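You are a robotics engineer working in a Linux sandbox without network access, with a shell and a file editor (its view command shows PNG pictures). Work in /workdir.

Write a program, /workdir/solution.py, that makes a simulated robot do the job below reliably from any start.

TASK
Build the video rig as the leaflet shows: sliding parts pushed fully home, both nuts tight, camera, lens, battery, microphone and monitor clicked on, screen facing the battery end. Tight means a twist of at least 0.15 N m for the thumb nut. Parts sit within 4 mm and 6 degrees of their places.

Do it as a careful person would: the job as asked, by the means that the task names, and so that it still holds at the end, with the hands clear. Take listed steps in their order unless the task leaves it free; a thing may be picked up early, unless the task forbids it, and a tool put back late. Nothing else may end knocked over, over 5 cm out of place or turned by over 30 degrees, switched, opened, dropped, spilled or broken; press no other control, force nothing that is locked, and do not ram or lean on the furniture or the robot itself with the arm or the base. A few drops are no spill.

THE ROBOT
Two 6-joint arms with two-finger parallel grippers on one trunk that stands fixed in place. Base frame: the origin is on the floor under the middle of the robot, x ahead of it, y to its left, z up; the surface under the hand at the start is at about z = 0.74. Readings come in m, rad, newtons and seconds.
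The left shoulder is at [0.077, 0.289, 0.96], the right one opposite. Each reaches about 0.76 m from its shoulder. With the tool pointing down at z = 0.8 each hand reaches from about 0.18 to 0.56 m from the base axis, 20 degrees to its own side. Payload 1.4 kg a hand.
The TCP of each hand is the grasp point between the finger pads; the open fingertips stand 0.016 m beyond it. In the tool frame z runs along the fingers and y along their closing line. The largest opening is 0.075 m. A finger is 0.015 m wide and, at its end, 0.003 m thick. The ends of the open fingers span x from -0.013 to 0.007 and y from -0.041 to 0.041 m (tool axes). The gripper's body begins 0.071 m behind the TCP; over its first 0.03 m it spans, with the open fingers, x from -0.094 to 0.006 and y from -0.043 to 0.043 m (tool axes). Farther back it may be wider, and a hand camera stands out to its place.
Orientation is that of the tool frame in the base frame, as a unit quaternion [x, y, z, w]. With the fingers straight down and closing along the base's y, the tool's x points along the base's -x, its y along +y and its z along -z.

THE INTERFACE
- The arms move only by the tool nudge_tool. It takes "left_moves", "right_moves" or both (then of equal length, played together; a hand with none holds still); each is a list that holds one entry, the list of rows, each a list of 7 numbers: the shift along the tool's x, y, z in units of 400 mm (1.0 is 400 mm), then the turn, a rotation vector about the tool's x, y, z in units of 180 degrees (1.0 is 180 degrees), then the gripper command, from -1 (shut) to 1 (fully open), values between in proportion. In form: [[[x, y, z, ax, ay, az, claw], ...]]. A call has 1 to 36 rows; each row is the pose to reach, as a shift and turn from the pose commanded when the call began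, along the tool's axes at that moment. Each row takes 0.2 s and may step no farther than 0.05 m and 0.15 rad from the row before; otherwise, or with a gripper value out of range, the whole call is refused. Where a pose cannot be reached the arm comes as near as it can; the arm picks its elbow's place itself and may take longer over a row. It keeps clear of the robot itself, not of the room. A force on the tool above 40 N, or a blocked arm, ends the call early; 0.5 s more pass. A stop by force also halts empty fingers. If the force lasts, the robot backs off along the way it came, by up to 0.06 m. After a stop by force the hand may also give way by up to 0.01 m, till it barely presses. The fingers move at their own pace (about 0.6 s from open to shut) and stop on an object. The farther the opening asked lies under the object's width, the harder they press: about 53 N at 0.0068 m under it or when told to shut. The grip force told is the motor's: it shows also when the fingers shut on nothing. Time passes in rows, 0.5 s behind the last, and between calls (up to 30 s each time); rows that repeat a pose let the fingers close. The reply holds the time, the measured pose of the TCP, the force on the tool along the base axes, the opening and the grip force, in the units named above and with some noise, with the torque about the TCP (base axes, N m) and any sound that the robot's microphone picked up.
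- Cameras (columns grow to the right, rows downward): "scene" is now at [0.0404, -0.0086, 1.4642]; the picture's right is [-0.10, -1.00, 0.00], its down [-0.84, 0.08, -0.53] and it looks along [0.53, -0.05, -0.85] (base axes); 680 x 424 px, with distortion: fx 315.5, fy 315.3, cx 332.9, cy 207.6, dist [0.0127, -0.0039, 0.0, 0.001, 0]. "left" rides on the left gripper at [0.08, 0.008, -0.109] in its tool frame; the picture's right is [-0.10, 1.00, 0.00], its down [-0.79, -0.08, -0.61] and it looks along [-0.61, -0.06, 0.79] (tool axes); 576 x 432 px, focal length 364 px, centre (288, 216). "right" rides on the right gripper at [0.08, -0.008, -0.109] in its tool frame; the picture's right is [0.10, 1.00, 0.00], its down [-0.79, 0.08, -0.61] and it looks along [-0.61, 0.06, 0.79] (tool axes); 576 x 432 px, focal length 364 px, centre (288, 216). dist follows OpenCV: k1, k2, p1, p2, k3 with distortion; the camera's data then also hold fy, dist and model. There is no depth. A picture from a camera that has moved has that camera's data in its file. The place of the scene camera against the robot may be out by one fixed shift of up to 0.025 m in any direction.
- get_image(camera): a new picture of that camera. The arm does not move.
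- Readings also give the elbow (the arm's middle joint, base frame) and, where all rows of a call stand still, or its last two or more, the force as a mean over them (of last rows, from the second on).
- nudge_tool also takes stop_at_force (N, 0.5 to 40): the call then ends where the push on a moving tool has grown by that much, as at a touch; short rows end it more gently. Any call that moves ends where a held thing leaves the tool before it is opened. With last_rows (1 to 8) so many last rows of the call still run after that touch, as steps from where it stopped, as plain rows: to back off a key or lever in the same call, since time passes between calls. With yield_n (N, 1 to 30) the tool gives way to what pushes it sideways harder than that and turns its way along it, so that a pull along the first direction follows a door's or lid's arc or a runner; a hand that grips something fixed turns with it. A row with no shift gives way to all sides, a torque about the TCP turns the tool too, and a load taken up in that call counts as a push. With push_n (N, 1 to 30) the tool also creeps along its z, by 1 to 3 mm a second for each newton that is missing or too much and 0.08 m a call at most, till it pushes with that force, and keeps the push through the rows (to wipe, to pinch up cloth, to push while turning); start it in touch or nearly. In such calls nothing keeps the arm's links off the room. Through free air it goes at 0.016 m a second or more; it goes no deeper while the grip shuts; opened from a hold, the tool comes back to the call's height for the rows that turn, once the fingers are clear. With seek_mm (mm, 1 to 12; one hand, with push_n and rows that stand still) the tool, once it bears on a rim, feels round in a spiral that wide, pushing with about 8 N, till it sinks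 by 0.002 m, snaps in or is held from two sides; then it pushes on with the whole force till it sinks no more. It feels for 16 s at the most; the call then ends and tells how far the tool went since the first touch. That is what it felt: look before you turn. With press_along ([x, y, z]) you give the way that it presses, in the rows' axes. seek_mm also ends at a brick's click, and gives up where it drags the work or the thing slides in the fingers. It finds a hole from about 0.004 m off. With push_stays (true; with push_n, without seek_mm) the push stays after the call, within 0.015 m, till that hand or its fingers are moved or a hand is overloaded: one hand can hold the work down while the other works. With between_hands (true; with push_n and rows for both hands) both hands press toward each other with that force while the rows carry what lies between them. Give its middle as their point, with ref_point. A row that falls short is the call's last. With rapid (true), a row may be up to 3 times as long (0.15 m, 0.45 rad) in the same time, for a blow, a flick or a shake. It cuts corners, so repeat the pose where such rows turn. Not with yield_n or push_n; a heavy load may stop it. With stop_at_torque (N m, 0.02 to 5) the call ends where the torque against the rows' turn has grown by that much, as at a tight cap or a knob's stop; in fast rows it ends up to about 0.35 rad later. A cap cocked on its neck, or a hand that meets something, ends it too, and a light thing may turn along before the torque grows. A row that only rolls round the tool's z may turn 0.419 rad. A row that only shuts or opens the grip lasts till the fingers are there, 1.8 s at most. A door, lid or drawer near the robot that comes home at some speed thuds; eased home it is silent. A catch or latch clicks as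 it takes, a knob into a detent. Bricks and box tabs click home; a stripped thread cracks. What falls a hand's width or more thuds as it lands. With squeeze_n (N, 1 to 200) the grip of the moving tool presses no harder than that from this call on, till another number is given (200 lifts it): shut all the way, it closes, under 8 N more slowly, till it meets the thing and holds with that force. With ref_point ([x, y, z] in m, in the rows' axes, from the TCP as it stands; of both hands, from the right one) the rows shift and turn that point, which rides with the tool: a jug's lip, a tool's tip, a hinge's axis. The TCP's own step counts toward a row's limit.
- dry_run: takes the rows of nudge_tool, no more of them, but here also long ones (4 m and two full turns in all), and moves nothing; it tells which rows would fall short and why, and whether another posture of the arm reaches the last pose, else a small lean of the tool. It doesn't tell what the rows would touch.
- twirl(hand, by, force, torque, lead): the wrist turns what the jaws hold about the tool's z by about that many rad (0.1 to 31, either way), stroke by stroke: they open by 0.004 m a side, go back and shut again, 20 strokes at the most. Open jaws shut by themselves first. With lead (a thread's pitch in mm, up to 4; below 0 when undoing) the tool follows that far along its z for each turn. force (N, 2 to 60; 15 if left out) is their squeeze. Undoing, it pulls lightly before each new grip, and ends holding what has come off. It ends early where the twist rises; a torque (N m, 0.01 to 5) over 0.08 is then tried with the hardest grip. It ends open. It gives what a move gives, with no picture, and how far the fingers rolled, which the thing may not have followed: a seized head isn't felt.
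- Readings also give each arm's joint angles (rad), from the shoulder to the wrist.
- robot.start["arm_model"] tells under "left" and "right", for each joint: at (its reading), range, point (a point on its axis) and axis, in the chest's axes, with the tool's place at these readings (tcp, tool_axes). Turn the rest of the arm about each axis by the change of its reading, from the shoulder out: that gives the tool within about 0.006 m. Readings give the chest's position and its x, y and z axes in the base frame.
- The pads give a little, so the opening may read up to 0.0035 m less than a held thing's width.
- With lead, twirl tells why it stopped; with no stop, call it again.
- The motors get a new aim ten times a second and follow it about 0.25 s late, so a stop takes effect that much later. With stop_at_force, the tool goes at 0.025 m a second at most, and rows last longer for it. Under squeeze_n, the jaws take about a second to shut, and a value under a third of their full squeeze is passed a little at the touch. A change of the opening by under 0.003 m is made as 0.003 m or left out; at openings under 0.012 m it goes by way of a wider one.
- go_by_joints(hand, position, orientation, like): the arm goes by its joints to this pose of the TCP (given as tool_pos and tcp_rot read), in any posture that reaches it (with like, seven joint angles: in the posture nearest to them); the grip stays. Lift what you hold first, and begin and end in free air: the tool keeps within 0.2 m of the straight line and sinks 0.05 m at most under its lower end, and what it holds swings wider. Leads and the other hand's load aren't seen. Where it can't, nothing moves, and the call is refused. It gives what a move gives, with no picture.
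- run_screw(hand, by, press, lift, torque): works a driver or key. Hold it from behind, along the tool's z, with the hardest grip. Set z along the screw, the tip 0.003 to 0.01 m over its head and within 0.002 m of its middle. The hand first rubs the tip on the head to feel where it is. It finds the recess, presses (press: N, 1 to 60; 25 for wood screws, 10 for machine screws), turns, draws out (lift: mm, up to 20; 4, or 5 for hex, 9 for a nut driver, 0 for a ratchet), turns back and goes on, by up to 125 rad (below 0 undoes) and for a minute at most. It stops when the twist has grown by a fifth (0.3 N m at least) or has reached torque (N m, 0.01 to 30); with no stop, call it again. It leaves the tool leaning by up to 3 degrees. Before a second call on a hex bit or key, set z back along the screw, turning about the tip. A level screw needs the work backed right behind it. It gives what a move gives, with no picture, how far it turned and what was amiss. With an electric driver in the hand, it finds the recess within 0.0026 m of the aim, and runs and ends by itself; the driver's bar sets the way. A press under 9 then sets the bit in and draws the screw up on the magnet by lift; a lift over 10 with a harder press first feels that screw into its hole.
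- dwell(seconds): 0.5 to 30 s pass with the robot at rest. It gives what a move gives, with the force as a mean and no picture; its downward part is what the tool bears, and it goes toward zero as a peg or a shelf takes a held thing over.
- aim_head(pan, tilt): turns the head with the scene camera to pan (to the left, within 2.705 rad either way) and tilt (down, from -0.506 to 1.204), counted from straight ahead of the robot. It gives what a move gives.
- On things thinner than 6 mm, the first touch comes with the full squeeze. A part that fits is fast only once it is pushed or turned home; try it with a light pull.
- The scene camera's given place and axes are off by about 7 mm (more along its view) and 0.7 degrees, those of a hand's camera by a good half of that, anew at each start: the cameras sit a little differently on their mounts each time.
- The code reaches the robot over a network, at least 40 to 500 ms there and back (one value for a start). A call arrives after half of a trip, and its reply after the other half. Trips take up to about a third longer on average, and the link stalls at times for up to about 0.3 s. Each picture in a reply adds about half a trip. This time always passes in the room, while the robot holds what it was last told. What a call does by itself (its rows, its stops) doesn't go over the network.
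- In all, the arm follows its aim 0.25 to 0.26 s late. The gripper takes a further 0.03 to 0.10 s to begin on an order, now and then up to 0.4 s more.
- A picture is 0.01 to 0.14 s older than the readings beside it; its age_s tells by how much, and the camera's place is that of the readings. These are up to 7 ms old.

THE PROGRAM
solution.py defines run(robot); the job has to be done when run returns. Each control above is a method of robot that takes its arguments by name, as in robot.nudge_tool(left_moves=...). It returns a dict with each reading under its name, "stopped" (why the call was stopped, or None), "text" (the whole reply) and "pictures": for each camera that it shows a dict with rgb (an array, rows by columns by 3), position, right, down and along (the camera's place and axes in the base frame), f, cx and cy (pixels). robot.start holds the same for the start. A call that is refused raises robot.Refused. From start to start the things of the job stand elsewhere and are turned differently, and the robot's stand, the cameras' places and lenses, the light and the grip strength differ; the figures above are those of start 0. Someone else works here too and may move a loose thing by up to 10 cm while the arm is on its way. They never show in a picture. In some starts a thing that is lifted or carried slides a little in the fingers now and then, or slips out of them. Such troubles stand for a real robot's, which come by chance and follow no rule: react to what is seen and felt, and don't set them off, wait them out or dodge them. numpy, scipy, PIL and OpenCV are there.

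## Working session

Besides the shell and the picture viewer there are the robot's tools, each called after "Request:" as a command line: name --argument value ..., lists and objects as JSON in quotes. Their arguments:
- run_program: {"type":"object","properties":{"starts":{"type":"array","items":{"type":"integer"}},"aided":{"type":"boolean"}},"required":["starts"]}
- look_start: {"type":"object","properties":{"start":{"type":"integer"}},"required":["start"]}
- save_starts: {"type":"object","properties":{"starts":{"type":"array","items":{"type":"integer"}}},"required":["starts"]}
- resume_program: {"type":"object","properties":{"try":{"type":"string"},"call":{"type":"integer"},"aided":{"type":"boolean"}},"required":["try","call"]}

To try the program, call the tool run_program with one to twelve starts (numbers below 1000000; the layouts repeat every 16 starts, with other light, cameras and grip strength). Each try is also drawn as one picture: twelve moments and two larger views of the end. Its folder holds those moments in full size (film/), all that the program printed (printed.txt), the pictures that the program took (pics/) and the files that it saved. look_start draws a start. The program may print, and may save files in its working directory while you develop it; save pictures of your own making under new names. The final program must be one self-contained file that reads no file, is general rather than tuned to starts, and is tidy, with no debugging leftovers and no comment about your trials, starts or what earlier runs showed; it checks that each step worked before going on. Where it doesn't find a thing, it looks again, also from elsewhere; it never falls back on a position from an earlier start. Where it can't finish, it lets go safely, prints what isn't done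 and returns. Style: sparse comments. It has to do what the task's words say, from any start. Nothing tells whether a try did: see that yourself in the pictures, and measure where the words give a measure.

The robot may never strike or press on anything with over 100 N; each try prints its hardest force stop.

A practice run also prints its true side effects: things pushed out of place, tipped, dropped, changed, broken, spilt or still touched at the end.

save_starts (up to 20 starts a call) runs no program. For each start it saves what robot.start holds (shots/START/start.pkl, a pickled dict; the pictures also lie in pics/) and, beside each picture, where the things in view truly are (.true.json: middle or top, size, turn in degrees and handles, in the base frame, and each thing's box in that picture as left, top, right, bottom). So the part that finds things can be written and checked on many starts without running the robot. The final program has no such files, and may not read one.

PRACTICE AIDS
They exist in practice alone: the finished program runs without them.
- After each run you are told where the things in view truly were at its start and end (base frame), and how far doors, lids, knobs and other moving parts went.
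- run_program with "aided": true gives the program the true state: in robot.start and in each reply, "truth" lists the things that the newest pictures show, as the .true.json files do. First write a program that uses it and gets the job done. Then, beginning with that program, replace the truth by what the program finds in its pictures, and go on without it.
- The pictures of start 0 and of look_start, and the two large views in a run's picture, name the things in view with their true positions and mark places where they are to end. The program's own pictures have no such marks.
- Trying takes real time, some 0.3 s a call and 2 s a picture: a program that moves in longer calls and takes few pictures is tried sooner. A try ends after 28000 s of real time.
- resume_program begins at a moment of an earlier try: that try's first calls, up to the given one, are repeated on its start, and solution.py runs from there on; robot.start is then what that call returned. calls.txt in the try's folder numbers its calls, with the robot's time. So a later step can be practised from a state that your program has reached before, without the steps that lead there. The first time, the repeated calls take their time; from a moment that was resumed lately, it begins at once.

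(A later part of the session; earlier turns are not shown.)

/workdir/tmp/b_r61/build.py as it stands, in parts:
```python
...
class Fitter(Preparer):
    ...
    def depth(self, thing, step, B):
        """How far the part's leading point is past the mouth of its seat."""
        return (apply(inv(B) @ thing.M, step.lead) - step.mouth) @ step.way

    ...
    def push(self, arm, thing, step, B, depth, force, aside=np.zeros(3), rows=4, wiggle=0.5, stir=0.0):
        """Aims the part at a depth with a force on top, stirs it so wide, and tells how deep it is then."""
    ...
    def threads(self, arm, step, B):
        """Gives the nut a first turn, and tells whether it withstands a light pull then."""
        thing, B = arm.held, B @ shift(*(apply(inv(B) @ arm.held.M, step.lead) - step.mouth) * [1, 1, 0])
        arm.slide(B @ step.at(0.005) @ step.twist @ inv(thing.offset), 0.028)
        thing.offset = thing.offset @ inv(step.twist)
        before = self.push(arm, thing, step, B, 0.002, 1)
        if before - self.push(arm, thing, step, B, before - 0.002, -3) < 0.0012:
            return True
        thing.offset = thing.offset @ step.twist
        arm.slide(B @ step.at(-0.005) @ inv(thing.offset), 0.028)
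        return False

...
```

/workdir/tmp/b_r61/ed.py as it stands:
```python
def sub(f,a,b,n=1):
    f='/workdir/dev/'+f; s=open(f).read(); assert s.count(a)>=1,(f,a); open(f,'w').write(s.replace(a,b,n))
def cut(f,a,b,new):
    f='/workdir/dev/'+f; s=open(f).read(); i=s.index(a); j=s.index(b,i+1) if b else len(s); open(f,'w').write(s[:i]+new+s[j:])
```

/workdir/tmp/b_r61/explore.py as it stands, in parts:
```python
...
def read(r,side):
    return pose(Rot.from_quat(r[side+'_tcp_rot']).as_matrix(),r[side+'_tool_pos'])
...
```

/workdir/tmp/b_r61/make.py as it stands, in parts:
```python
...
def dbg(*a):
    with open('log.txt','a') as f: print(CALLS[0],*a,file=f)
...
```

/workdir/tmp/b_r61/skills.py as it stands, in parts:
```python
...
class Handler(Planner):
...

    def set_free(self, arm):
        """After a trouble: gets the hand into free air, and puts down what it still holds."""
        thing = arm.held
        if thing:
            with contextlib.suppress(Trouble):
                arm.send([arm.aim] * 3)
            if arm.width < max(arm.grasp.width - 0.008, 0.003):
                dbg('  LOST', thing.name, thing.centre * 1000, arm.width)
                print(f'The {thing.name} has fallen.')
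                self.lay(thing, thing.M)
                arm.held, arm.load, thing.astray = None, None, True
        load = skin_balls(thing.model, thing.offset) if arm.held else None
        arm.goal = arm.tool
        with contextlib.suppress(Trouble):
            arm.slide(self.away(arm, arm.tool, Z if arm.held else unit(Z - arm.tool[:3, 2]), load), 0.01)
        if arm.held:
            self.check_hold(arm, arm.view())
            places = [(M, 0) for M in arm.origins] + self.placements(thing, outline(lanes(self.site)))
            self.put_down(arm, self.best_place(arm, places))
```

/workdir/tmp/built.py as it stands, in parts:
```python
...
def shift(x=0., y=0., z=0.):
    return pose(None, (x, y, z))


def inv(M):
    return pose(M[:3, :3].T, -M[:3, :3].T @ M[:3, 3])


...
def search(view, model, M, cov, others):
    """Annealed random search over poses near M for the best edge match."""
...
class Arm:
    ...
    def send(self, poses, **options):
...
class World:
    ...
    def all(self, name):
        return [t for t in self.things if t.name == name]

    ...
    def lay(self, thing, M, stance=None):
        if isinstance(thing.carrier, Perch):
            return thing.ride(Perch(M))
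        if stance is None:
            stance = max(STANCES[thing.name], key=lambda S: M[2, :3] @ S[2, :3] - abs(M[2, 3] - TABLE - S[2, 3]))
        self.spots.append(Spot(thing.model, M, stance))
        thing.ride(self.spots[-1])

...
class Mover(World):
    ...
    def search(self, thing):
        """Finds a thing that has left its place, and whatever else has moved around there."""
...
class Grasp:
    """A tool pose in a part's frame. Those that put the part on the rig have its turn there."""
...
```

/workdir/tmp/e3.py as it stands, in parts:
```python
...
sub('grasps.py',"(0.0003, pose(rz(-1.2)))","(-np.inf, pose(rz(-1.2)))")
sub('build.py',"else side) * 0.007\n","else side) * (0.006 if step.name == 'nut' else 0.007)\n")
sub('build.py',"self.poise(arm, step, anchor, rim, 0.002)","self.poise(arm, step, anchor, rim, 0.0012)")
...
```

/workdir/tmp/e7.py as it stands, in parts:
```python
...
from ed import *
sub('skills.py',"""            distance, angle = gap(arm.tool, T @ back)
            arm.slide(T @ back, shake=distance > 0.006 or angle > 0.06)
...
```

```bash
cd /workdir/dev; cat arm.py; sed -n 1,70p grasps.py; ls ../runs | tail -30
```

```text
import contextlib
import re
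from space import *

STIFFNESS = np.array([80., 80, 80, 12, 10, 10])
FRICTION = np.array([4, 12, 8, 8, 7, 7]) / 1000
SHAKE = np.array([12, 22, -20, 20, 18, 18]) / 1000
FULL, FLEX = 0.075, 0.0003
Q_LOW = np.maximum(Q_MIN, [-9, -9, FORE_BEND + 0.08, -9, -9, -9])
# An arm differs from its readings by six joint offsets, three shares of the droop and a shift as a whole.
USUAL_ERRORS = np.array([0, -8, 0, 0, 0, 0, 1, 0, 0, 0, 0, 0]) / 1000
ERROR_SPREAD = np.array([6, 9, 7, 50, 35, 40, 0.6, 0.8, 1, 15, 10, 8]) / 1000


class Trouble(Exception):
    pass


class Hopeless(Trouble):
    """A trouble that another try would not mend."""


class Missing(Trouble):
    """A thing is not where it was thought to be, and has to be looked for."""

    def __init__(self, thing):
        super().__init__(f'the {thing.name} is not where it was')
        thing.astray = True


def picture_pose(picture):
    axes = np.array([picture[k] for k in ('right', 'down', 'along')]).T
    return pose(Rot.from_matrix(axes).as_matrix(), picture['position'])


def droop(q):
    """Rough gravity moments at the shoulder, elbow and wrist."""
    wrist = 1.6 * np.sin(q[..., 1] + q[..., 2] + q[..., 3])
    elbow = wrist + 4.8 * np.sin(q[..., 1] + q[..., 2] - FORE_BEND)
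    return np.stack([elbow + 7.6 * np.sin(q[..., 1]), elbow, wrist], -1)


class Arm:
    """One arm. Poses and joint angles are the true ones, as far as the calibration knows them."""

    def __init__(self, robot, side):
        self.robot, self.side = robot, side
        self.errors = USUAL_ERRORS
        self.bias, self.opening, self.load, self.held, self.blocks = np.zeros(6), FULL, None, None, {}
        self.parked, self.busy, self.popped, self.sound = False, False, False, None
        self.note(robot.start)
        self.lose_step()
        picture = robot.start['pictures'][side]
        self.mount = inv(self.aim) @ picture_pose(picture)
        J = self.sensitivity(self.read, self.aim[:3, 3])[:3] / [[0.002], [0.005], [0.002]]
        # Whatever the joints' errors, the fingertips read within some millimetres of their true place.
        self.tip_firmness = J.T @ J

    def note(self, reply):
        s, self.reply = self.side, reply
        q = np.delete(reply[s + '_joint angles'], 2)
        J = jacobian(s, q)[:3]
        self.read = q + J.T @ np.linalg.solve(J @ J.T + 0.02 * np.eye(3), reply[s + '_tool_pos'] - fk(s, q)[:3, 3])
        self.width, self.force = reply[s + '_gripper_width'], np.array(reply[s + '_wrist_force'])
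        for sound in re.findall('snap|pop', ' '.join(re.findall('heard.*', reply['text']))):
            self.popped |= sound == 'pop' and not self.clicked
            self.sound = sound

    @property
    def clicked(self):
        return self.sound == 'snap'

    def error_at(self, q):
        e = np.broadcast_to(self.errors[:6], q.shape).copy()
        e[..., 1:4] += self.errors[6:9] * droop(q)
        return e

    def sensitivity(self, read, point):
        """How a point of the tool shifts and turns with the errors."""
        J = jacobian(self.side, read + self.error_at(read), point - self.errors[9:])
        return np.hstack([J, J[:, 1:4] * droop(read), np.eye(6)[:, :3]])

    def at(self, q):
        return shift(*self.errors[9:]) @ fk(self.side, q)

    @property
    def q(self):
        return self.read + self.error_at(self.read)

    @property
    def tool(self):
        return self.at(self.q)

    M = tool

    @property
    def twist(self):
        """The torque about the tool's z, by how far the last joint lags."""
        return -SIDE[self.side] * STIFFNESS[5] * (ik_all(self.side, self.aim) - self.read)[5]

    def balls(self, q, opening=None):
        opening = opening or (self.width if self.held else max(self.width, self.opening))
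        return np.vstack([placed(self.at(q), hand_shape(self.side, round(1000 * opening))),
                          placed(shift(*self.errors[9:]), link_balls(self.side, q))])

    def solve(self, M):
        """True joint angles for tool poses, and how much slack they leave."""
        q = ik_all(self.side, shift(*-self.errors[9:]) @ np.asarray(M))
        return q, np.minimum(slack(q - self.error_at(q)), slack(q) + 0.05)

    def eased(self, M):
        """The tool pose, tilted outward as far as it takes to reach it."""
        across = unit(np.cross(M[:3, 3] - root(self.side), Z))
        poses = [pose(rexp(across * tilt) @ M[:3, :3], M[:3, 3]) for tilt in np.arange(0, 0.45, 0.04)]
        return poses[np.argmax(np.minimum(self.solve(poses)[1], 0.02))]

    def send(self, poses, **options):
        rows = []
        for M in poses:
            twist = twist_between(self.aim, M)
            rows.append([*(twist[:3] / 0.4).tolist(), *(twist[3:] / PI).tolist(), float(2 * self.opening / FULL - 1)])
        self.note(self.robot.nudge_tool(**{self.side + '_moves': [rows]}, **options))
        start, self.aim, text = self.aim, poses[-1], self.reply['text']
        [dbg('TEXT', l.split('arm can:')[-1].replace('(1 is at the shoulder)', '')[:110], len(rows)) for l in self.reply['text'].split('\n') if l and not l.startswith(('left_', 'right_', 'chest', 'head', 'clock', 'stop', 'hardest')) and 'joints allow' not in l]
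        if self.reply['stopped']:
            self.lose_step()
            raise Trouble(f'the {self.side} arm {self.reply["stopped"]}')
        met = re.search(r'row (\d+): the arm would meet ([^;]*); short by ([\d.]+) m', text)
        short = re.search(r'as far as the arm can:([^(]*)', text)
        if met:
            # The call has ended within that row.
            before, M = [start, *poses][int(met[1]) - 1:][:2]
            self.aim = between(M, before, min(float(met[3]) / (gap(before, M)[0] + 1e-9), 1))
            self.last = ik_all(self.side, self.aim)
            self.last, self.in_step = self.last + self.error_at(self.last) - self.bias, False
            if gap(self.aim, poses[-1])[0] > 0.015:
                raise Trouble(f'the {self.side} arm would meet {met[2]}')
        elif short and str(len(rows)) in re.findall(r'\d+', short[1]):
            self.lose_step()
            if gap(self.aim, poses[-1])[0] > 0.015:
                raise Trouble(f'the {self.side} arm fell short')
        elif short:
            self.in_step = False

    def lose_step(self):
        self.aim, self.goal, self.last, self.in_step = fk(self.side, self.read), self.tool, self.q, False

    def get_in_step(self):
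        """Makes the robot's commanded pose known again. Needs free air."""
        if not self.in_step:
            aim = self.command(self.q)
            with contextlib.suppress(self.robot.Refused):
                self.note(self.robot.go_by_joints(hand=self.side, position=aim[:3, 3].tolist(),
                                                  orientation=Rot.from_matrix(aim[:3, :3]).as_quat().tolist()))
                self.aim, self.in_step = aim, True
                if self.reply['stopped']:
                    self.lose_step()

    def yield_to(self, q, force, point):
        """Joint offsets with which the soft arm exerts this force, and maybe torque, at this point of the tool."""
        return jacobian(self.side, q, apply(fk(self.side, q), point))[:len(force)].T @ force / STIFFNESS

    def command(self, q):
        """The pose to ask of the robot for these joint angles, with the load's weight made up for."""
        aim = q - self.error_at(q) + self.bias
        if self.load:
            weight, centre = self.load
            aim = aim + self.yield_to(q, weight * Z, centre)
        return fk(self.side, np.clip(aim, Q_LOW + 0.004, Q_MAX - 0.004))

    def play(self, qs, **options):
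        """Commands these joint angles, a row each."""
        poses, self.last = [self.aim], qs[-1]
        for q in qs:
            poses += line(poses[-1], self.command(q), 0.048, 0.145)
        poses = poses[1:]
        while poses:
            n = next((i for i, M in enumerate(poses) if i == 36 or gap(self.aim, M)[1] > 2.7), len(poses))
            self.send(poses[:n], **options)
            poses = poses[n:] and line(self.aim, poses[n], 0.049, 0.148) + poses[n + 1:]

    def shaken(self, q):
        """Rows that shake the joints' friction out around q."""
        return [q + SHAKE * (-0.72) ** i for i in range(7)] + [q]

    def follow(self, poses, shake=False, **options):
        q, room = self.solve([self.goal, *poses])
        if room[1:].min() < -0.02:
            raise Trouble(f'the {self.side} arm cannot reach')
        q[0] = np.where(np.isnan(q[0]), q[1], q[0])
        self.goal = poses[-1]
        ahead = q[1:] + FRICTION * np.tanh(np.diff(q, axis=0) / 0.002)
        self.play([*ahead, *(self.shaken(q[-1]) if shake else [])], **options)

    def slide(self, M, step=0.015, shake=False):
        self.follow(line(self.goal, M, step, 4 * step + 0.02), shake)

    def correct(self, within, point=np.zeros(3), tries=3):
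        """Corrects the aim until the point of the tool reads within so much of its goal."""
        q = self.solve(self.goal)[0]
        for _ in range(tries):
            if np.linalg.norm(apply(self.tool, point) - apply(self.goal, point)) < within:
                break
            self.bias = np.clip(self.bias + 0.6 * (q - self.q), -0.04, 0.04)
            self.play(self.shaken(q))

    def settle(self, M, within=0.0015, point=np.zeros(3)):
        poses = [self.goal, *line(self.goal, M, 0.015, 0.08)]
        self.follow(poses[1:-1] + line(poses[-2], M, 0.005), True)
        self.correct(within, point)

    def lean(self, M, force, point, rows=4, wiggle=0.0, stir=()):
        """Aims at M and adds a force at a point of the tool. It may shake the joints, and stir through other poses."""
        q, room = self.solve(M)
        if room < -0.05:
            raise Trouble(f'the {self.side} arm cannot reach')
        end = q + self.yield_to(q, force, point)
        qs = [*np.linspace(self.last, end, rows + 1)[1:], *(end + np.nan_to_num(self.solve(S)[0] - q) for S in stir)]
        self.goal = M
        self.play([p + wiggle * SHAKE * (-1) ** i for i, p in enumerate(qs + [end])] + [end] if wiggle else qs)

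    def grip(self, opening, **options):
        self.opening = float(np.clip(opening, 0, FULL))
        self.send([self.aim], **options)

    def picture(self):
        return self.robot.get_image(camera=self.side)['pictures'][self.side]

    def view(self):
        return HandView(self, self.picture(), self.read, self.width)


class HandView(View):
    """A view whose pose follows the arm's calibration."""

    def __init__(self, arm, picture, read, width):
        key = round(width / 0.002)
        if key not in arm.blocks:
            arm.blocks[key] = hand_depth(picture, arm.side, key * 0.002, arm.mount)
        super().__init__(picture, arm.blocks[key])
        self.arm, self.read, self.errors = arm, read, None
        self.up = self.pose[2, :3]

    @property
    def pose(self):
        if self.errors is not self.arm.errors:
            self.errors = self.arm.errors
            self.known = self.arm.at(self.read + self.arm.error_at(self.read)) @ self.arm.mount
            self.up = self.known[2, :3]
        return self.known
from motion import *

# The costs of grasps that only tow a part over the table, and of those that only get it out of a bad spot.
TOW, RESCUE = 6, 20


class Grasp:
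    """A tool pose in a part's frame. Those that put the part on the rig have its turn there."""

    def __init__(self, G, width, cost=0.0, spare=18, turn=None, entry=None):
        self.G, self.width, self.cost, self.turn = G, width / 1000, cost, turn
        self.opening = min((width + spare) / 1000, FULL)
        # A skewed grasp begins at another pose: the fingers swing the part into line, or swivel around the filter.
        self.skewed, self.entry = entry is not None, G if entry is None else entry
        self.tows, self.rescues = cost == TOW, cost >= RESCUE


def tool_at(tip, closing, approach):
    """The tool pose with the middle between its fingertips at this point, given in mm."""
    R = np.column_stack([np.cross(closing, approach), closing, approach])
    return pose(R, (np.array(tip) - R @ (-1.5, 0, 16)) / 1000)


def fan(points, closing, width, angles, reach=0, cost=0.0, spare=18, around=None, skew=0):
    """Grasps from many sides of the closing line, with the fingertips so far past each point."""
    grasps, around = [], (-Z if abs(closing[2]) < 0.99 else -X) if around is None else around
    for point, angle, sign in itertools.product(points, np.radians(angles), (1, -1)):
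        approach = rexp(closing * angle) @ around
        G = tool_at(point + reach * approach, sign * closing, approach)
        for lean in np.radians(np.unique(pm(skew))):
            R = rexp(np.cross(closing, approach) * lean)
            entry = tool_at(point + reach * R @ approach, sign * R @ closing, R @ approach) if skew else None
            grasps.append(Grasp(G, width, cost, spare, entry=entry))
    return grasps


def final(tip, closing, width, cameras, turns=(np.eye(3),), cost=0.0, spare=14, tilts=(0,)):
    """Grasps from above with the hand's camera on one of these sides, for each turn that leaves the part the same."""
    return [Grasp(pose(turn.T) @ tool_at(tip, closing * np.sign(np.cross(closing, -Z) @ camera),
                                         rexp(closing * np.radians(tilt)) @ -Z),
                  width, cost + abs(tilt) / 80, spare, pose(turn))
            for camera in cameras for turn in turns for tilt in tilts]


def rolled(points, width, rolls, angles, reach, cost, spare=14, axis=X):
    """Grasps from around a level cylinder."""
    return [g for R in (rexp(axis * a) for a in np.radians(rolls))
            for g in fan(points, R @ np.cross(Z, axis), width, angles, reach, cost, spare, R @ -Z)]


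def tab(tilts):
    return final((0, 0, 83), X, 7.2, [Y, -Y], BOTH, tilts=tilts)


ROUND, STEEP, TILTS = np.arange(0, 360, 15), np.arange(-45, 46, 7.5), (0, -12, 12, -24, 24)
BOTH, TWELVE = (np.eye(3), rz(PI)), [rz(k * PI / 6) for k in range(12)]
GRASPS = {
    'rod': final((25, 0, -5.5), Y, 15, [-X], BOTH) + fan([(0, 0, -5)], Y, 15, STEEP, spare=14)
    + rolled([(-76, 0, 0), (76, 0, 0)], 15, (-30, -15, 0, 15, 30), (0,), 8, 1.5),
    'lens': final((-46, 0, -11), Y, 48.4, [-X]) + final((-32, 0, -11), Y, 48.4, [X], cost=0.2)
    + final((-46, 0, -6), Y, 48.4, [-X], [rx(a) for a in (-0.45, -0.25, 0.25, 0.45)], 0.6)
    + fan([(-35, 0, 0)], Y, 48.4, ROUND, 11) + rolled([(-35, 0, 0)], 48.4, (-21, -14, 14, 21), (0,), 6, 0.6, 11)
    + rolled([(11, 0, 0)], 21.5, STEEP[::2], (0,), 9, 3)
    + rolled([(11, 0, 0)], 21.5, (-57, -51, 51, 57), (0,), 6, 3.5, 12)
    + fan([(-35, 0, 1)], Y, 48, TILTS, cost=RESCUE) + fan([(-35, 0, 6)], Y, 46, TILTS, cost=RESCUE + 1),
    'focus': final((0, 0, -8), X, 24.8, [Y, -Y], tilts=TILTS[:3])
    + fan([(0, -8, -8), (0, 18, -8)], X, 24.8, STEEP, cost=0.1)
    + fan([(0, 0, 3), (0, 22, 3)], X, 24.8, STEEP[::2], 3, 2.0, 24, skew=14)
    + fan([(0, -10, 0)], Z, 26.4, ROUND, 6, 1) + rolled([(0, -70, 22.2)], 35, STEEP * 1.5, TILTS[:3], 8, 10, 12, Y),
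    'matte': final((-4, 0, 83), X, 40, [Y, -Y], tilts=TILTS)
055_start128
055_start129
055_start130
055_start131
057_start84
057_start92
058_start92
059_start132
059_start133
059_start134
059_start135
059_start136
059_start137
059_start138
059_start139
059_start140
059_start141
060_start135
061_start142
061_start143
061_start144
061_start145
061_start146
061_start147
061_start148
061_start149
061_start150
061_start151
061_start152
061_start153
```

```bash
cd /workdir/dev; export OMP_NUM_THREADS=1 OPENBLAS_NUM_THREADS=1
grep -n "def in_the_way" -A16 plan.py; grep -n "nut" grasps.py | head -20; cat stub.py; cat ../runs/061_start151/printed.txt; cat ../runs/061_start142/printed.txt; nproc
```

```text
97:    def in_the_way(self, arm, thing, T, grasp, rig=(), margin=0.002):
98-        """The things that keep the open hand from this pose, or None if the robot or the rig to come does."""
99-        poses = np.array([T, T @ shift(z=-0.02), T @ shift(z=-0.045), shift(z=LIFT) @ T])
100-        (qs, room), opening = arm.solve(poses), grasp.opening
101-        if room.min() < 0 or min(self.clearance(arm, q, [], opening, table=False) for q in qs) < margin:
102-            return None
103-        eye, balls = (poses[2] @ arm.mount)[:3, 3], np.vstack([arm.balls(q, opening) for q in qs])
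104-        sight = apply(T, [(0, 0, 0.01)]) - np.clip(2 * margin, 0.005, 0.02) * X - eye
105-        if STAND.cast(eye, sight)[0][0] < 1 or body_distance(balls, rig) < 0.015:
106-            return None
107-        hand, own = hand_shape(arm.side, round(1000 * opening)), [(thing.model, inv(grasp.entry))]
108-        for back in (0.045, 0.065, 0.085):
109-            if body_distance(placed(shift(z=-back), hand), own) < 0.011:
110-                balls = np.vstack([balls, placed(T @ shift(z=-back - 0.02), hand)])
111-        return self.touched(balls, thing)
112-
113-    def in_the_lane(self, arm, thing, step, grasp):
101:    'nut': [g for R in TWELVE for g in final((0, 0, 5), R @ Y, 22, [R @ X], TWELVE)]
134:          'nut': final((0, 0, 5), Y, 22, [X], spare=18)}
159:        self.caught, self.twist = (-np.inf, pose(rz(-1.2))) if name == 'nut' else (0.004, np.eye(4))
175:         Step('nut', (-57.5, 0, 125.8), -Z, 8.8, (0, 0, 0), 'camera', 4, 2),
176:         Step('nut', (-7.5, 0, 125.8), -Z, 8.8, (0, 0, 0), 'camera', 4, 2),
# stub.py LAYOUT SEED FAULTRATE [module]: runs the job on a physics-free robot, only to find exceptions
import sys,pickle,inspect,traceback,time,importlib; sys.path.insert(0,'/workdir/dev')
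import numpy as np
np.set_printoptions(precision=1,suppress=True,linewidth=170)
from job import *
import kin,plantest
s,seed,rate=int(sys.argv[1]),int(sys.argv[2]),float(sys.argv[3]); R=np.random.default_rng(seed)
kin.LOG.append(open(f'/workdir/tmp/stub{s}.txt','w'))
w=plantest.truth_world(s,Builder); Builder.mark=lambda s,t:'DONE '+t
class Stub:
    class Refused(Exception): pass
    def __init__(s,start): s.start=start; s.rep=dict(start); s.n=0; s.aim={a.side:a.aim for a in w.arms}; s.hide={}
    def reply(s,a,q,text='',stopped=None):
        s.n+=1; r=s.rep=dict(s.rep,text=text,stopped=stopped,clock=s.n)
        if np.isfinite(q).all(): r[a.side+'_joint angles']=np.insert(q,2,0).tolist(); r[a.side+'_tool_pos']=fk(a.side,q)[:3,3]
        return r
    def go_by_joints(s,hand,position,orientation):
        s.aim[hand]=pose(Rot.from_quat(orientation).as_matrix(),position); a=w.arms[hand=='right']; return s.reply(a,a.read)
    def nudge_tool(s,left_moves=None,right_moves=None,squeeze_n=None,stop_at_torque=None):
        a=w.arms[left_moves is None]; rows=np.array((left_moves or right_moves)[0]); assert np.isfinite(rows).all() and 1<=len(rows)<=36
        P=[np.eye(4)]+[pose(rexp(r[3:6]*PI),r[:3]*0.4) for r in rows]
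        for A,B in zip(P,P[1:]):
            d,t=gap(A,B); assert d<=0.05 and t<=0.15,(d,t)
        s.aim[a.side]=s.aim[a.side]@P[-1]; f=sys._getframe(); st=[]
        while f: st.append(f.f_code.co_name); f=f.f_back
        q=a.last if 'move' in st else a.solve(a.goal)[0]; T=a.at(q) if np.isfinite(q).all() else a.tool; q=q-a.error_at(q)
        wd=a.opening
        if wd==0:
            if a.held: wd=a.grasp.width if a.width>0.002 else 0
            else:
                y=np.linspace(-.037,.037,149); pts=apply(T,np.column_stack([0*y-.0015,y,0*y+.0125]))
                ins=np.any([m.distance(apply(inv(M),pts))<0.0002 for m,M in w.bodies()],0)
                wd=(a.grasp.width if 'take_hold' in st else np.ptp(y[ins])) if ins.any() else 0
        stop=None
        if R.random()<rate: stop='was stopped'; s.aim[a.side]=fk(a.side,q); wd*=R.random()<0.7
        s.rep=dict(s.rep); s.rep[a.side+'_gripper_width']=wd
        return s.reply(a,q,'heard: snap'*('click' in st and 'push' in st),stop)
    def get_image(s,camera):
        a=w.arms[camera=='right']; p=dict(s.start['pictures'][camera]); C=a.tool@a.mount; s.n+=1
        p.update(position=C[:3,3],right=C[:3,0],down=C[:3,1],along=C[:3,2]); v=View(p); v.gain=np.ones(3)
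        if R.random()<rate*4: s.hide[R.choice(w.things)]=R.integers(1,4)
        hid=[t for t in s.hide if s.hide[t]>0]
        for t in hid: s.hide[t]-=1
        uv=np.stack(np.meshgrid(np.arange(288)*2+.5,np.arange(216)*2+.5),-1).reshape(-1,2)
        c=v.cast(uv,[(m,inv(C)@M) for m,M in w.bodies(*hid)])[5].reshape(216,288,3)
        p['rgb']=cv2.resize(c.astype(np.uint8),None,fx=2,fy=2); return {'pictures':{camera:p}}
w.robot=r=Stub(w.robot.start)
for a in w.arms: a.robot=r; a.width=0; a.bare=a.view()
kin.STAMP.append(lambda:r.n); t0=time.time()
try:
    w.survey=lambda: None
    try: w.build()
    except Trouble as e: print('STOPPED',e)
    w.withdraw()
except Exception: traceback.print_exc()
print(s,'calls',r.n,'done',len(w.done),'unsure',[x.name for x in w.unsure],round(time.time()-t0))
Trying again: the nut is not where it was.
Trying again: there is no way to take the nut.
Stopped: the nut is nowhere to be seen.
Not done: nut, mic, monitor
Trying again: the lens is not where it was.
Trying again: the right arm stopped in row 13 (right hand): the held thing left the tool; the commanded pose is now the measured one.
The camera has fallen.
The camera has slid in the fingers.
The lens has slid in the fingers.
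The battery has slid in the fingers.
The mic has slid in the fingers.
The mic has slid in the fingers.
Trying again: the right arm stopped in row 4 (right hand): the arm was blocked; the commanded pose is now the measured one.
The mic has fallen.
Trying again: there is no way to take the mic.
Stopped: the mic is nowhere to be seen.
Not done: mic, monitor
1
```

```bash
cd /workdir/runs; grep -H "LOST" */log.txt 2>/dev/null | tail -30; ls 061_start142 | head; sed -n 1,5p 061_start142/calls.txt | cut -c1-300; grep -n "blocked" 061_start142/calls.txt | cut -c1-300
```

```text
043_start81/log.txt:761   LOST plate [ 511.7 -180.4  785.6] 0.0
043_start82/log.txt:347   LOST camera [ 467.1 -498.6  851.7] 0.0
045_start105/log.txt:365   LOST camera [ 330.2 -240.7  826.1] 0.0
045_start92/log.txt:315   LOST focus [344.4 448.4 813.4] 0.0
045_start97/log.txt:572   LOST matte [296.3 493.6 833.1] 0.0
049_start113/log.txt:629   LOST battery [ 413.9 -427.5  809.1] 0.0
049_start113/log.txt:660   LOST battery [ 416.  -243.6  843.7] 0.0
049_start113/log.txt:758   LOST plate [ 454.2 -131.1  866.4] 0.0
049_start113/log.txt:1194   LOST monitor [ 364.8 -391.7  810.4] 0.0
049_start114/log.txt:554   LOST camera [ 524.7 -390.2  859.3] 0.0
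049_start114/log.txt:839   LOST plate [ 326.8 -111.3  904.4] 0.0
049_start115/log.txt:617   LOST battery [ 332.9 -238.8  796. ] 0.0
049_start115/log.txt:742   LOST plate [ 432.7 -112.4  901.7] 0.0
051_start114/log.txt:954   LOST nut [328.1 -72.5 946. ] 0.0
053_start83/log.txt:387   LOST focus [400.5 107.7 883.8] 0.0
053_start83/log.txt:629   LOST lens [407.9  77.9 929.7] 0.0
053_start84/log.txt:330   LOST camera [385.4  10.4 927.4] 0.0
053_start84/log.txt:578   LOST battery [385.2 -64.3 912.5] 0.0
053_start84/log.txt:748   LOST plate [391.1   7.2 974.4] 0.0
053_start88/log.txt:514   LOST lens [346.8  31.8 890.2] 0.0
053_start89/log.txt:149   LOST rod [468.2  97.8 832.3] 0.0
053_start89/log.txt:234   LOST focus [503.9 133.7 857.3] 0.0
053_start89/log.txt:503   LOST matte [523.7 134.3 881.6] 0.0
053_start90/log.txt:635   LOST battery [ 368.6 -164.4  938.5] 0.0
053_start93/log.txt:376   LOST camera [420.2 -91.3 943.7] 0.0
053_start93/log.txt:613   LOST battery [386.9 -78.7 979.9] 0.0
054_start84/log.txt:396   LOST lens [383.6 136.9 929.1] 0.0
054_start88/log.txt:492   LOST lens [345.8  33.2 892.4] 0.0
054_start88/log.txt:534   LOST lens [337.7  40.5 807.4] 0.0
054_start89/log.txt:465   LOST matte [255.7  94.  879. ] 0.0
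calls.txt
film
film.png
pics
printed.txt
solution.py
1 0.8 s go_by_joints
2 4.7 s nudge_tool
3 5.6 s go_by_joints
4 7.5 s nudge_tool
5 7.7 s get_image
```

```bash
cd /workdir/dev; sed -n 70,185p grasps.py; cat models.py
```

```text
    'matte': final((-4, 0, 83), X, 40, [Y, -Y], tilts=TILTS)
    + fan([(-4, 0, 66), (-4, -22, 72), (-4, 22, 72)], X, 40, STEEP)
    + fan([(-4, 0, 88)], X, 40, STEEP[::2], 16, 2.0, 35, skew=14)
    + fan([(-4, 0, 90)], X, 40, STEEP[::2], 16, 3.0, 35, skew=28)
    + fan([(-9, y, 42) for y in pm(50.7)], Y, 2.5, np.arange(-30, 46, 15), cost=RESCUE, around=X)
    + [g for g in fan([(16, y, 52) for y in pm(32.5)], Y, 31, (-45, -30, 0), 10, RESCUE, 12, -X)
       if not -0.9 < g.G[2, 0] < 0],
    'filter': tab(range(-36, 37, 6))
    + [Grasp(g.G, 7.2, 2.5 + abs(first - last) / 80, 14, g.turn, entry.G) for first in range(-60, 61, 6)
       for last in TILTS[1:] if first != last for entry, g in zip(tab([first]), tab([last]))]
    + [g for s in (1, -1) for g in fan([(1.6 * s, 0, 87)], Y, 32, STEEP, cost=0.5, around=s * X)],
    'plate': final((0, 0, 2), Y, 44, [X, -X], tilts=TILTS)
    + fan([(0, 0, 2.5), (-20, 0, 2.5), (20, 0, 2.5)], Y, 44, STEEP, cost=0.1)
    + fan([(68, 0, 10.5)], X, 12, STEEP, cost=1.5) + fan([(-68, 0, 10.5)], X, 20, STEEP, cost=1.5),
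    'battery': final((0, 0, 30), Y, 56, [X, -X], BOTH, tilts=TILTS) + final((0, 0, 35), X, 32, [Y, -Y], BOTH, 0.4)
    + final((4, 0, 42), Y, 56, [X], BOTH, 0.3)
    + fan([(0, 0, 30), (0, 0, 40)], Y, 56, ROUND, 12) + fan([(0, 0, 30)], X, 32, ROUND, 8)
    + fan([(0, 0, 30)], Z, 60, ROUND, 10, 0.2),
    'camera': final((0, 0, 35), Y, 58, [X, -X], spare=17) + fan([(0, 0, 38)], Y, 58, ROUND, 6)
    + fan([(0, 0, 35), (-8, 0, 35), (8, 0, 35)], Z, 70, ROUND, 2, 1.0)
    + fan([(-25, 0, 83), (25, 0, 83)], X, 5.7, ROUND, 7, 6),
    'mic': final((0, 0, 6), Y, 30, [X, -X], tilts=TILTS) + fan([(0, 0, 7)], X, 30, ROUND, 8, 0.2)
    + rolled([(26, 0, 36.3)], 19.8, ROUND, (-30, -15, 0, 15, 30), 7.5, 0.33)
    + rolled([(26, 0, 36.3)], 19.8, ROUND, (-30, -15, 0, 15, 30), 9, 0.2)
    + rolled([(26, 0, 36.3)], 19.8, ROUND, (42,), 9, 1)
    + rolled([(26, 0, 36.3)], 19.8, pm(68) + pm(113), (-45, -30, -15, 0, 15, 30, 45), 5, TOW)
    + rolled([(-42, 0, 36.3)], 28.8, ROUND, (-34, 0, 34), 9, 1.5),
    'monitor': final((0, 0, 42), X, 16, [Y, -Y], tilts=TILTS) + fan([(0, 0, 41)], X, 16, ROUND, 2)
    + fan([(-6, 0, 5), (8, 0, 2)], Y, 30, ROUND, cost=0.3)
    + [g for s in (1, -1) for y in pm(16) + pm(25)
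       for g in fan([(3 * s, y, 41)], Z, 54, STEEP * 1.5, 0, 0.3, 16, s * X)],
    'nut': [g for R in TWELVE for g in final((0, 0, 5), R @ Y, 22, [R @ X], TWELVE)]
    + [g for R in TWELVE[:6] for g in fan([(0, 0, 10)], R @ Y, 22, ROUND, 6)]
    + [g for R in TWELVE[:6] for g in fan([(0, 0, 12)], R @ Y, 22, (-68, -53, 53, 68), 5, 0.5)]
    + fan([(0, 0, 8.5)], Y, 22, STEEP, 5, 0.5, around=Z),
}


def pokes(tip, approaches, cost=0.0, rolls=4):
    """Poses of the shut fingers with their tips at a point, from these directions and with any roll."""
    return [Grasp(tool_at(tip, rexp(a * roll) @ unit(np.cross(a, X)), a), 0, cost + 2 * (1 + a[2]), 0, np.eye(4))
            for a in approaches for roll in np.arange(rolls) * 2 * PI / rolls]


def prods(name, tip, tilts, leans=(0,), cost=0.0):
    """Pokes that just touch the front of a sliding part near a point, best with the flat of a finger."""
    found, own, hand = [], [(MODELS[name], np.eye(4))], hand_shape('left', 0)
    for g in pokes(tip, [rx(lean) @ ry(-tilt) @ -Z for tilt in tilts for lean in leans], cost, 12):
        poses = (shift(-back) @ g.G for back in np.arange(0, 0.012, 0.0005))
        G = next((G for G in poses if body_distance(placed(G, hand), own) > 0), g.G)
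        if body_distance(placed(G, hand[hand[:, 2] < -0.02]), own) > 0.002 and G is not g.G:
            found.append(Grasp(G, 0, g.cost + 0.5 * abs(G[0, 0]), 0, np.eye(4)))
    return found


# Grasps with which a part that is on the rig is brought the rest of its way, where not those that put it on.
ONWARD = {'rod': final((-5, 0, -5.5), Y, 15, [-X, X], spare=12)
          + final((-50, 0, -5.5), Y, 15, [-X, X], cost=0.3, spare=12)
          + prods('rod', (-100, 0, -7), (0, 0.12, 0.25, 0.4, 0.55), (-0.5, -0.25, 0, 0.25, 0.5), 0.5),
          'focus': prods('focus', (-12.4, 0, 2), (0, 0.17, 0.3), (-0.2, 0, 0.2))
          + prods('focus', (-12.4, 17, 5), (0.1, 0.2, 0.3), (-0.75, -0.9, -1.05), 1)
          + prods('focus', (-12.4, -47, 2), (0.2, 0.3, 0.4), (0.2, 0.35, 0.5, 0.65), 3),
          'matte': prods('matte', (-24, 0, 8), (0.12, 0.25, 0.4, 0.55), (-0.5, -0.25, 0, 0.25, 0.5))
          + final((-4, 0, 83), X, 40, [Y, -Y], cost=1, tilts=TILTS),
          'nut': final((0, 0, 5), Y, 22, [X], spare=18)}
TONGUE = final((43, 0, 47), X, 10.6, [Y, -Y], spare=24, tilts=TILTS)
BRACES = [g for a, out in itertools.product((0.8, 0.5, 0.2), (0.8, 0, 1.5)) for s in (1, -1)
          for g in pokes((73, 54 * s, 13.5), [rz(s * out) @ ry(a) @ -Z])]


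@functools.cache
def usable(name, side):
    """The grasps in which the hand can come in and shut without touching the part elsewhere."""
    own = [(MODELS[name], np.eye(4))]

    def fits(g):
        shut, wide = (hand_shape(side, round(1000 * w)) for w in (g.width + 0.003, g.opening))
        poses = [(g.entry @ shift(z=-back), wide) for back in (0, 0.012, 0.03)] + [(g.G, shut)]
        return all(body_distance(placed(M, balls), own) > 0.0004 for M, balls in poses)

    return [g for g in GRASPS[name] if g.rescues or fits(g)]


class Step:
    """A part's place on the rig, the way it goes there, how far, its leading point and what takes it. In mm."""

    def __init__(self, name, place, way, depth, lead, host, force, held=None):
        self.name, self.place, self.way, self.depth = name, shift(*np.array(place) / 1000), way, depth / 1000
        self.lead, self.host, self.force, self.held = np.array(lead) / 1000, host, force, (held or depth) / 1000
        self.caught, self.twist = (-np.inf, pose(rz(-1.2))) if name == 'nut' else (0.004, np.eye(4))
        self.solids, self.clicks, self.mouth = at(SHAPES[name], *place), force > 20, apply(self.at(0), self.lead)

    def at(self, depth):
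        return shift(*self.way * (depth - self.depth)) @ self.place


STEPS = [Step('rod', (-112.5, 30, 31.1), X, 65, (100, 0, 0), 'base', 11, 42),
         Step('rod', (-112.5, -30, 31.1), X, 65, (100, 0, 0), 'base', 11, 42),
         Step('focus', (-89.9, 0, 31.1), X, 135, (12.4, 0, 0), 'rod', 12, 115),
         Step('camera', (-32.5, 0, 47), -Z, 6.5, (0, 0, 0), 'base', 37),
         Step('lens', (-78.7, 0, 87), X, 8.8, (10, 0, 0), 'camera', 37),
         Step('matte', (-168.3, 0, 30.3), X, 60.2, (16, 0, 0), 'rod', 12),
         Step('battery', (43, 0, 46.7), -Z, 11.3, (0, 0, 0), 'base', 37),
         Step('filter', (-160.2, 0, 46.7), -Z, 79.5, (0, 0, 0), 'matte', 8),
         Step('plate', (-32.5, 0, 117.1), -Z, 17.5, (0, 0, 0), 'camera', 10),
         Step('nut', (-57.5, 0, 125.8), -Z, 8.8, (0, 0, 0), 'camera', 4, 2),
         Step('nut', (-7.5, 0, 125.8), -Z, 8.8, (0, 0, 0), 'camera', 4, 2),
         Step('mic', (-100.5, 0, 125.8), -Z, 8.8, (0, 0, 0), 'plate', 37),
         Step('monitor', (35.5, 0, 125.8), -Z, 8.8, (0, 0, 0), 'plate', 37)]


@functools.cache
def rig_model(steps, base=True):
    """The parts of these steps in their places, as one model."""
    solids = SHAPES['base'] * base + [solid for step in steps for solid in step.solids]
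    return Model(solids) if solids else None
from shapes import *

SHAPES = {
    'base': [box(pm(82.5), pm(65), (0, 13.5), 'dark', 3), box((-77.5, 63.5), pm(43), (13.5, 46), 'black'),
             cyl(2, (46, 53.5), (-57.5, 0), 5.8, 'steel', 0.8), cyl(2, (46, 53.5), (-7.5, 0), 5.8, 'steel', 0.8),
             box((37.7, 48.3), pm(14.3), (46, 58), 'brass', 1.5), *rod_holes(-77.5, -1, 31.1)],
    'rod': [cyl(0, pm(100), (0, 0), 15, 'steel', 1)],
    'focus': [box(pm(12.4), pm(43), (-13, 13.4), 'red'), box(pm(12.2), (-56.4, -43.7), (-2, 42), 'red'),
              cyl(1, (-59.6, -56.4), (0, 22.2), 46, 'white'), cyl(1, (-72, -59.6), (0, 22.2), 35, 'black', 1.5),
              cyl(0, pm(4), (-37.3, 44.3), 24.5, 'black'),
              *rod_holes(-12.4, -1, 0, 'dark red'), *rod_holes(12.4, 1, 0, 'dark red')],
    'matte': [box(pm(16), pm(43), (-13, 16.5), 'black'), box((-24, 4), pm(52), (16.5, 96), 'dark'),
              box((4, 16), pm(48), (16.5, 96), 'dark'), decal(2, 96, 1, (8.6, 0), (9, 82.5), 'hole'),
              decal(0, 16, 1, (0, 55), 38.5, 'open'), decal(0, -24, -1, (0, 56.2), (99, 75), 'black'),
              *rod_holes(-16, -1, 0), *rod_holes(16, 1, 0)],
    'filter': [box(pm(3.5), pm(40), (0, 79), 'blue'), box(pm(3.6), pm(16), (79, 101), 'blue', 1.2),
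               decal(0, 3.5, 1, (0, 39.5), (64, 62), 'tint'), decal(0, -3.5, -1, (0, 39.5), (64, 62), 'tint')],
    'plate': [box((-48, 86), pm(22), (0, 8.7), 'white'), box((-86, -48), pm(22), (0, 8.7), 'yellow'),
              box((-78, -58), pm(4.1), (8.7, 17.5), 'yellow', 1), box((62, 74), pm(6), (8.7, 17.5), 'black', 1),
              decal(2, 8.7, 1, (-25, 0), 7.3, 'hole'), decal(2, 8.7, 1, (25, 0), 7.3, 'hole')],
    'camera': [box(pm(45), pm(29), (0, 9.6), 'black'), box(pm(45), pm(29), (9.6, 70), 'grey', 3),
               cyl(2, (70, 87.5), (-25, 0), 5.7, 'steel', 0.5), cyl(2, (70, 87.5), (25, 0), 5.7, 'steel', 0.5),
               decal(0, -45, -1, (0, 40), 50, 'silver'), decal(0, -45.1, -1, (0, 40), 22.5, 'grey'),
               decal(2, 0, -1, (-25, 0), 6.6, 'hole'), decal(2, 0, -1, (25, 0), 6.6, 'hole')],
    'lens': [cyl(0, (-73, -68), (0, 0), 47.5, 'black'), cyl(0, (-68, -64.5), (0, 0), 48, 'white'),
             cyl(0, (-64.5, 0), (0, 0), 48.4, 'black', 3), cyl(0, (0, 10), (0, 0), 21.5, 'steel', 1),
             decal(0, -73, -1, (0, 0), 40, 'glass')],
    'battery': [box(pm(16), pm(28), (0, 60), 'orange', 2.5), decal(1, 28, 1, (0, 41.4), (19.5, 23.3), 'black'),
                decal(1, -28, -1, (0, 41.4), (19.5, 23.3), 'black'), decal(2, 0, -1, (0, 0), (11, 29), 'dark red')],
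    'nut': [cyl(2, (5, 16), (0, 0), 22, 'red'), cyl(2, (0, 5), (0, 0), 14, 'dark red'),
            decal(2, 16, 1, (0, 0), 6.1, 'hole')],
    'mic': [box(pm(15), pm(15), (0, 14), 'dark', 1.5), box(pm(8), pm(5.5), (14, 28), 'dark'),
            cyl(0, (-3.2, 42.3), (0, 36.3), 19.8, 'steel'), cyl(0, (-60.7, -3.2), (0, 36.3), 28.8, 'yellow', 3),
            decal(2, 0, -1, (0, 0), (20.7, 8.7), 'hole')],
    'monitor': [box(pm(15), pm(15), (0, 14), 'dark', 1.5), box(pm(8), pm(42), (14, 68), 'dark', 1.5),
                decal(0, 8, 1, (0, 41), (76, 46), 'screen'), decal(2, 0, -1, (0, 0), (12.6, 12.6), 'hole')],
    'rod rest': [box(pm(60), pm(45), (0, 11.6), 'wood'),
                 *(box((x - 6, x + 6), (y - 2, y + 2), (11.6, 16.6), 'wood') for x in pm(45) for y in pm(15) + pm(35))],
    'lens rest': [box(pm(30), pm(30), (0, 4), 'wood'), box(pm(30), (17, 23), (4, 13), 'wood'),
                  box(pm(30), (-23, -17), (4, 13), 'wood')],
    'filter rest': [box(pm(25), pm(35), (0, 4.3), 'wood'), box((4.3, 14), pm(35), (4.3, 29.7), 'wood'),
                    box((-14, -4.3), pm(35), (4.3, 29.7), 'wood')],
}
# What lies on each rest to begin with, and where on it, in mm.
CRADLED = {'rod rest': [('rod', (0, 25, 19.1)), ('rod', (0, -25, 19.1))], 'lens rest': [('lens', (35.5, 0, 30))],
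           'filter rest': [('filter', (0, 0, 4.4))]}
for rest, parts in CRADLED.items():
    SHAPES['full ' + rest] = sum((at(SHAPES[name], *place) for name, place in parts), SHAPES[rest])
```

```bash
cd /workdir/dev; export OMP_NUM_THREADS=1 OPENBLAS_NUM_THREADS=1
python - <<'E'
from ed import *
sub('build.py','''        if before - self.push(arm, thing, step, B, before - 0.002, -3) < 0.0012:
            return True
''','''        pulls = (3,) if 0.002 < before < 0.0055 else (3, 6)
        if all(before - self.push(arm, thing, step, B, before - 0.002, -pull) < 0.0012 for pull in pulls):
            return True
''')
sub('build.py','''tells whether it withstands a light pull then."""''','''tells whether it withstands a pull then, a harder one at an odd depth."""''')
sub('skills.py','''    def set_free(self, arm):
        """After a trouble: gets the hand into free air, and puts down what it still holds."""
        thing = arm.held
        if thing:
            with contextlib.suppress(Trouble):
                arm.send([arm.aim] * 3)
            if arm.width < max(arm.grasp.width - 0.008, 0.003):
                dbg('  LOST', thing.name, thing.centre * 1000, arm.width)
                print(f'The {thing.name} has fallen.')
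                self.lay(thing, thing.M)
                arm.held, arm.load, thing.astray = None, None, True
''','''    def feel_hold(self, arm):
        """Tells from the opening whether the held thing has fallen, or hangs on by a narrower part."""
        thing = arm.held
        with contextlib.suppress(Trouble):
            arm.send([arm.aim] * 3)
        if arm.width < 0.003:
            dbg('  LOST', thing.name, thing.centre * 1000, arm.width)
            print(f'The {thing.name} has fallen.')
            self.lay(thing, thing.M)
            arm.held, arm.load, thing.astray = None, None, True
        elif arm.width < arm.grasp.width - 0.008:
            thing.offset = arm.seat = shift(z=0.015) @ arm.seat
            arm.grasp = Grasp(inv(arm.seat), 1000 * arm.width, spare=1000 * (arm.grasp.opening - arm.width))

    def set_free(self, arm):
        """After a trouble: gets the hand into free air, and puts down what it still holds."""
        thing = arm.held
        if thing:
            self.feel_hold(arm)
''')
E
python make.py; cd ../runs; grep -h -B2 "push.* -3 \[" 055_start12[89]/log.txt 055_start13[01]/log.txt | cut -c1-140 | head -40
```

```text
unused ['_', 'run']
twice {'AGREES', 'PAINT', 'CLASSES'}
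undefined set()
3097 lines; over 120: 0grep: 055_start12[89]/log.txt: No such file or directory
grep: 055_start13[01]/log.txt: No such file or directory
```

```bash
cd /workdir/runs; python - <<'E'
import glob,re
import numpy as np
rows=[]
for f in sorted(glob.glob('04[3-9]*/log.txt')+glob.glob('05*/log.txt')):
    L=open(f).read().splitlines()
    for a,b in zip(L,L[1:]):
        if re.search(r'push 2\.0 1 ',a) and re.search(r'push [-\d.]+ -3 ',b):
            za=float(re.search(r'\[([^\]]*)\]',a)[1].split()[2]); zb=float(re.search(r'\[([^\]]*)\]',b)[1].split()[2])
            rows.append((f.split('/')[0],round(-za-0.3,1),round(zb-za,1)))
print(len(rows)); print([r for r in rows if not 2<r[1]<5.5 or r[2]>2.4]); print(np.percentile([r[1] for r in rows],[0,5,25,50,75,95,100]))
E
cd /workdir/dev; export OMP_NUM_THREADS=1 OPENBLAS_NUM_THREADS=1; sed -i 's/wd\*=R.random()<0.7/wd*=R.choice([0,0.6,1])/' stub.py; timeout 420 python stub.py 7 3 0.02 2>&1 | tail -30
```

```text
78
[('043_start88', 1.4, 6.3), ('043_start91', 1.0, 5.3), ('043_start91', -0.7, 7.3), ('045_start106', -1.9, 3.8), ('045_start106', 1.0, 0.3), ('045_start106', -0.7, 8.3), ('045_start107', 1.1, 7.2), ('045_start107', 0.6, 6.3), ('045_start93', -1.3, 10.2), ('049_start109', 0.9, 4.0), ('049_start113', 0.3, 4.3), ('049_start113', 1.2, 0.7), ('049_start115', -1.3, 8.2), ('049_start117', 0.3, 5.1), ('049_start118', 0.1, 8.4)]
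[-1.9   -0.7    2.625  3.2    3.6    4.015  4.8  ]
Trying again: the right arm was stopped.
Trying again: the left arm was stopped.
Trying again: the left arm was stopped.
Trying again: the right arm was stopped.
Trying again: the camera is not where it was.
The camera has slid in the fingers.
Trying again: the left arm was stopped.
Trying again: the right arm was stopped.
The battery has slid in the fingers.
Trying again: the left arm was stopped.
The filter has fallen.
Trying again: the left arm was stopped.
Trying again: the right arm was stopped.
Trying again: the left arm was stopped.
Trying again: the left arm was stopped.
Trying again: the grip on the nut failed.
Trying again: the left arm was stopped.
Trying again: the right arm was stopped.
Trying again: the left arm was stopped.
Trying again: the right arm was stopped.
Trying again: the right arm was stopped.
Trying again: the left arm was stopped.
Trying again: the left arm was stopped.
Trying again: the right arm was stopped.
STOPPED the right arm was stopped
7 calls 1413 done 9 unsure [] 65
```

```bash
cd /workdir/dev; export OMP_NUM_THREADS=1 OPENBLAS_NUM_THREADS=1; timeout 300 python stub.py 14 5 0.025 2>&1 | grep -v "Trying again" | tail; cp ../tmp/built.py ../solution.py; python -c "import ast;ast.parse(open('/workdir/solution.py').read())"; cd ..; python -c "import solution; print('ok')"; cp solution.py bak/solution062.py; cp -r dev bak/dev062; diff bak/solution061.py solution.py
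```

```text
The focus has fallen.
The camera has slid in the fingers.
The camera has fallen.
STOPPED there is no way to take the camera
14 calls 561 done 3 unsure [] 135
ok
2386a2387,2399
>     def feel_hold(self, arm):
>         """Tells from the opening whether the held thing has fallen, or hangs on by a narrower part."""
>         thing = arm.held
>         with contextlib.suppress(Trouble):
>             arm.send([arm.aim] * 3)
>         if arm.width < 0.003:
>             print(f'The {thing.name} has fallen.')
>             self.lay(thing, thing.M)
>             arm.held, arm.load, thing.astray = None, None, True
>         elif arm.width < arm.grasp.width - 0.008:
>             thing.offset = arm.seat = shift(z=0.015) @ arm.seat
>             arm.grasp = Grasp(inv(arm.seat), 1000 * arm.width, spare=1000 * (arm.grasp.opening - arm.width))
> 
2391,2396c2404
<             with contextlib.suppress(Trouble):
<                 arm.send([arm.aim] * 3)
<             if arm.width < max(arm.grasp.width - 0.008, 0.003):
<                 print(f'The {thing.name} has fallen.')
<                 self.lay(thing, thing.M)
<                 arm.held, arm.load, thing.astray = None, None, True
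---
>             self.feel_hold(arm)
2712c2720
<         """Gives the nut a first turn, and tells whether it withstands a light pull then."""
---
>         """Gives the nut a first turn, and tells whether it withstands a pull then, a harder one at an odd depth."""
2717c2725,2726
<         if before - self.push(arm, thing, step, B, before - 0.002, -3) < 0.0012:
---
>         pulls = (3,) if 0.002 < before < 0.0055 else (3, 6)
>         if all(before - self.push(arm, thing, step, B, before - 0.002, -pull) < 0.0012 for pull in pulls):
```

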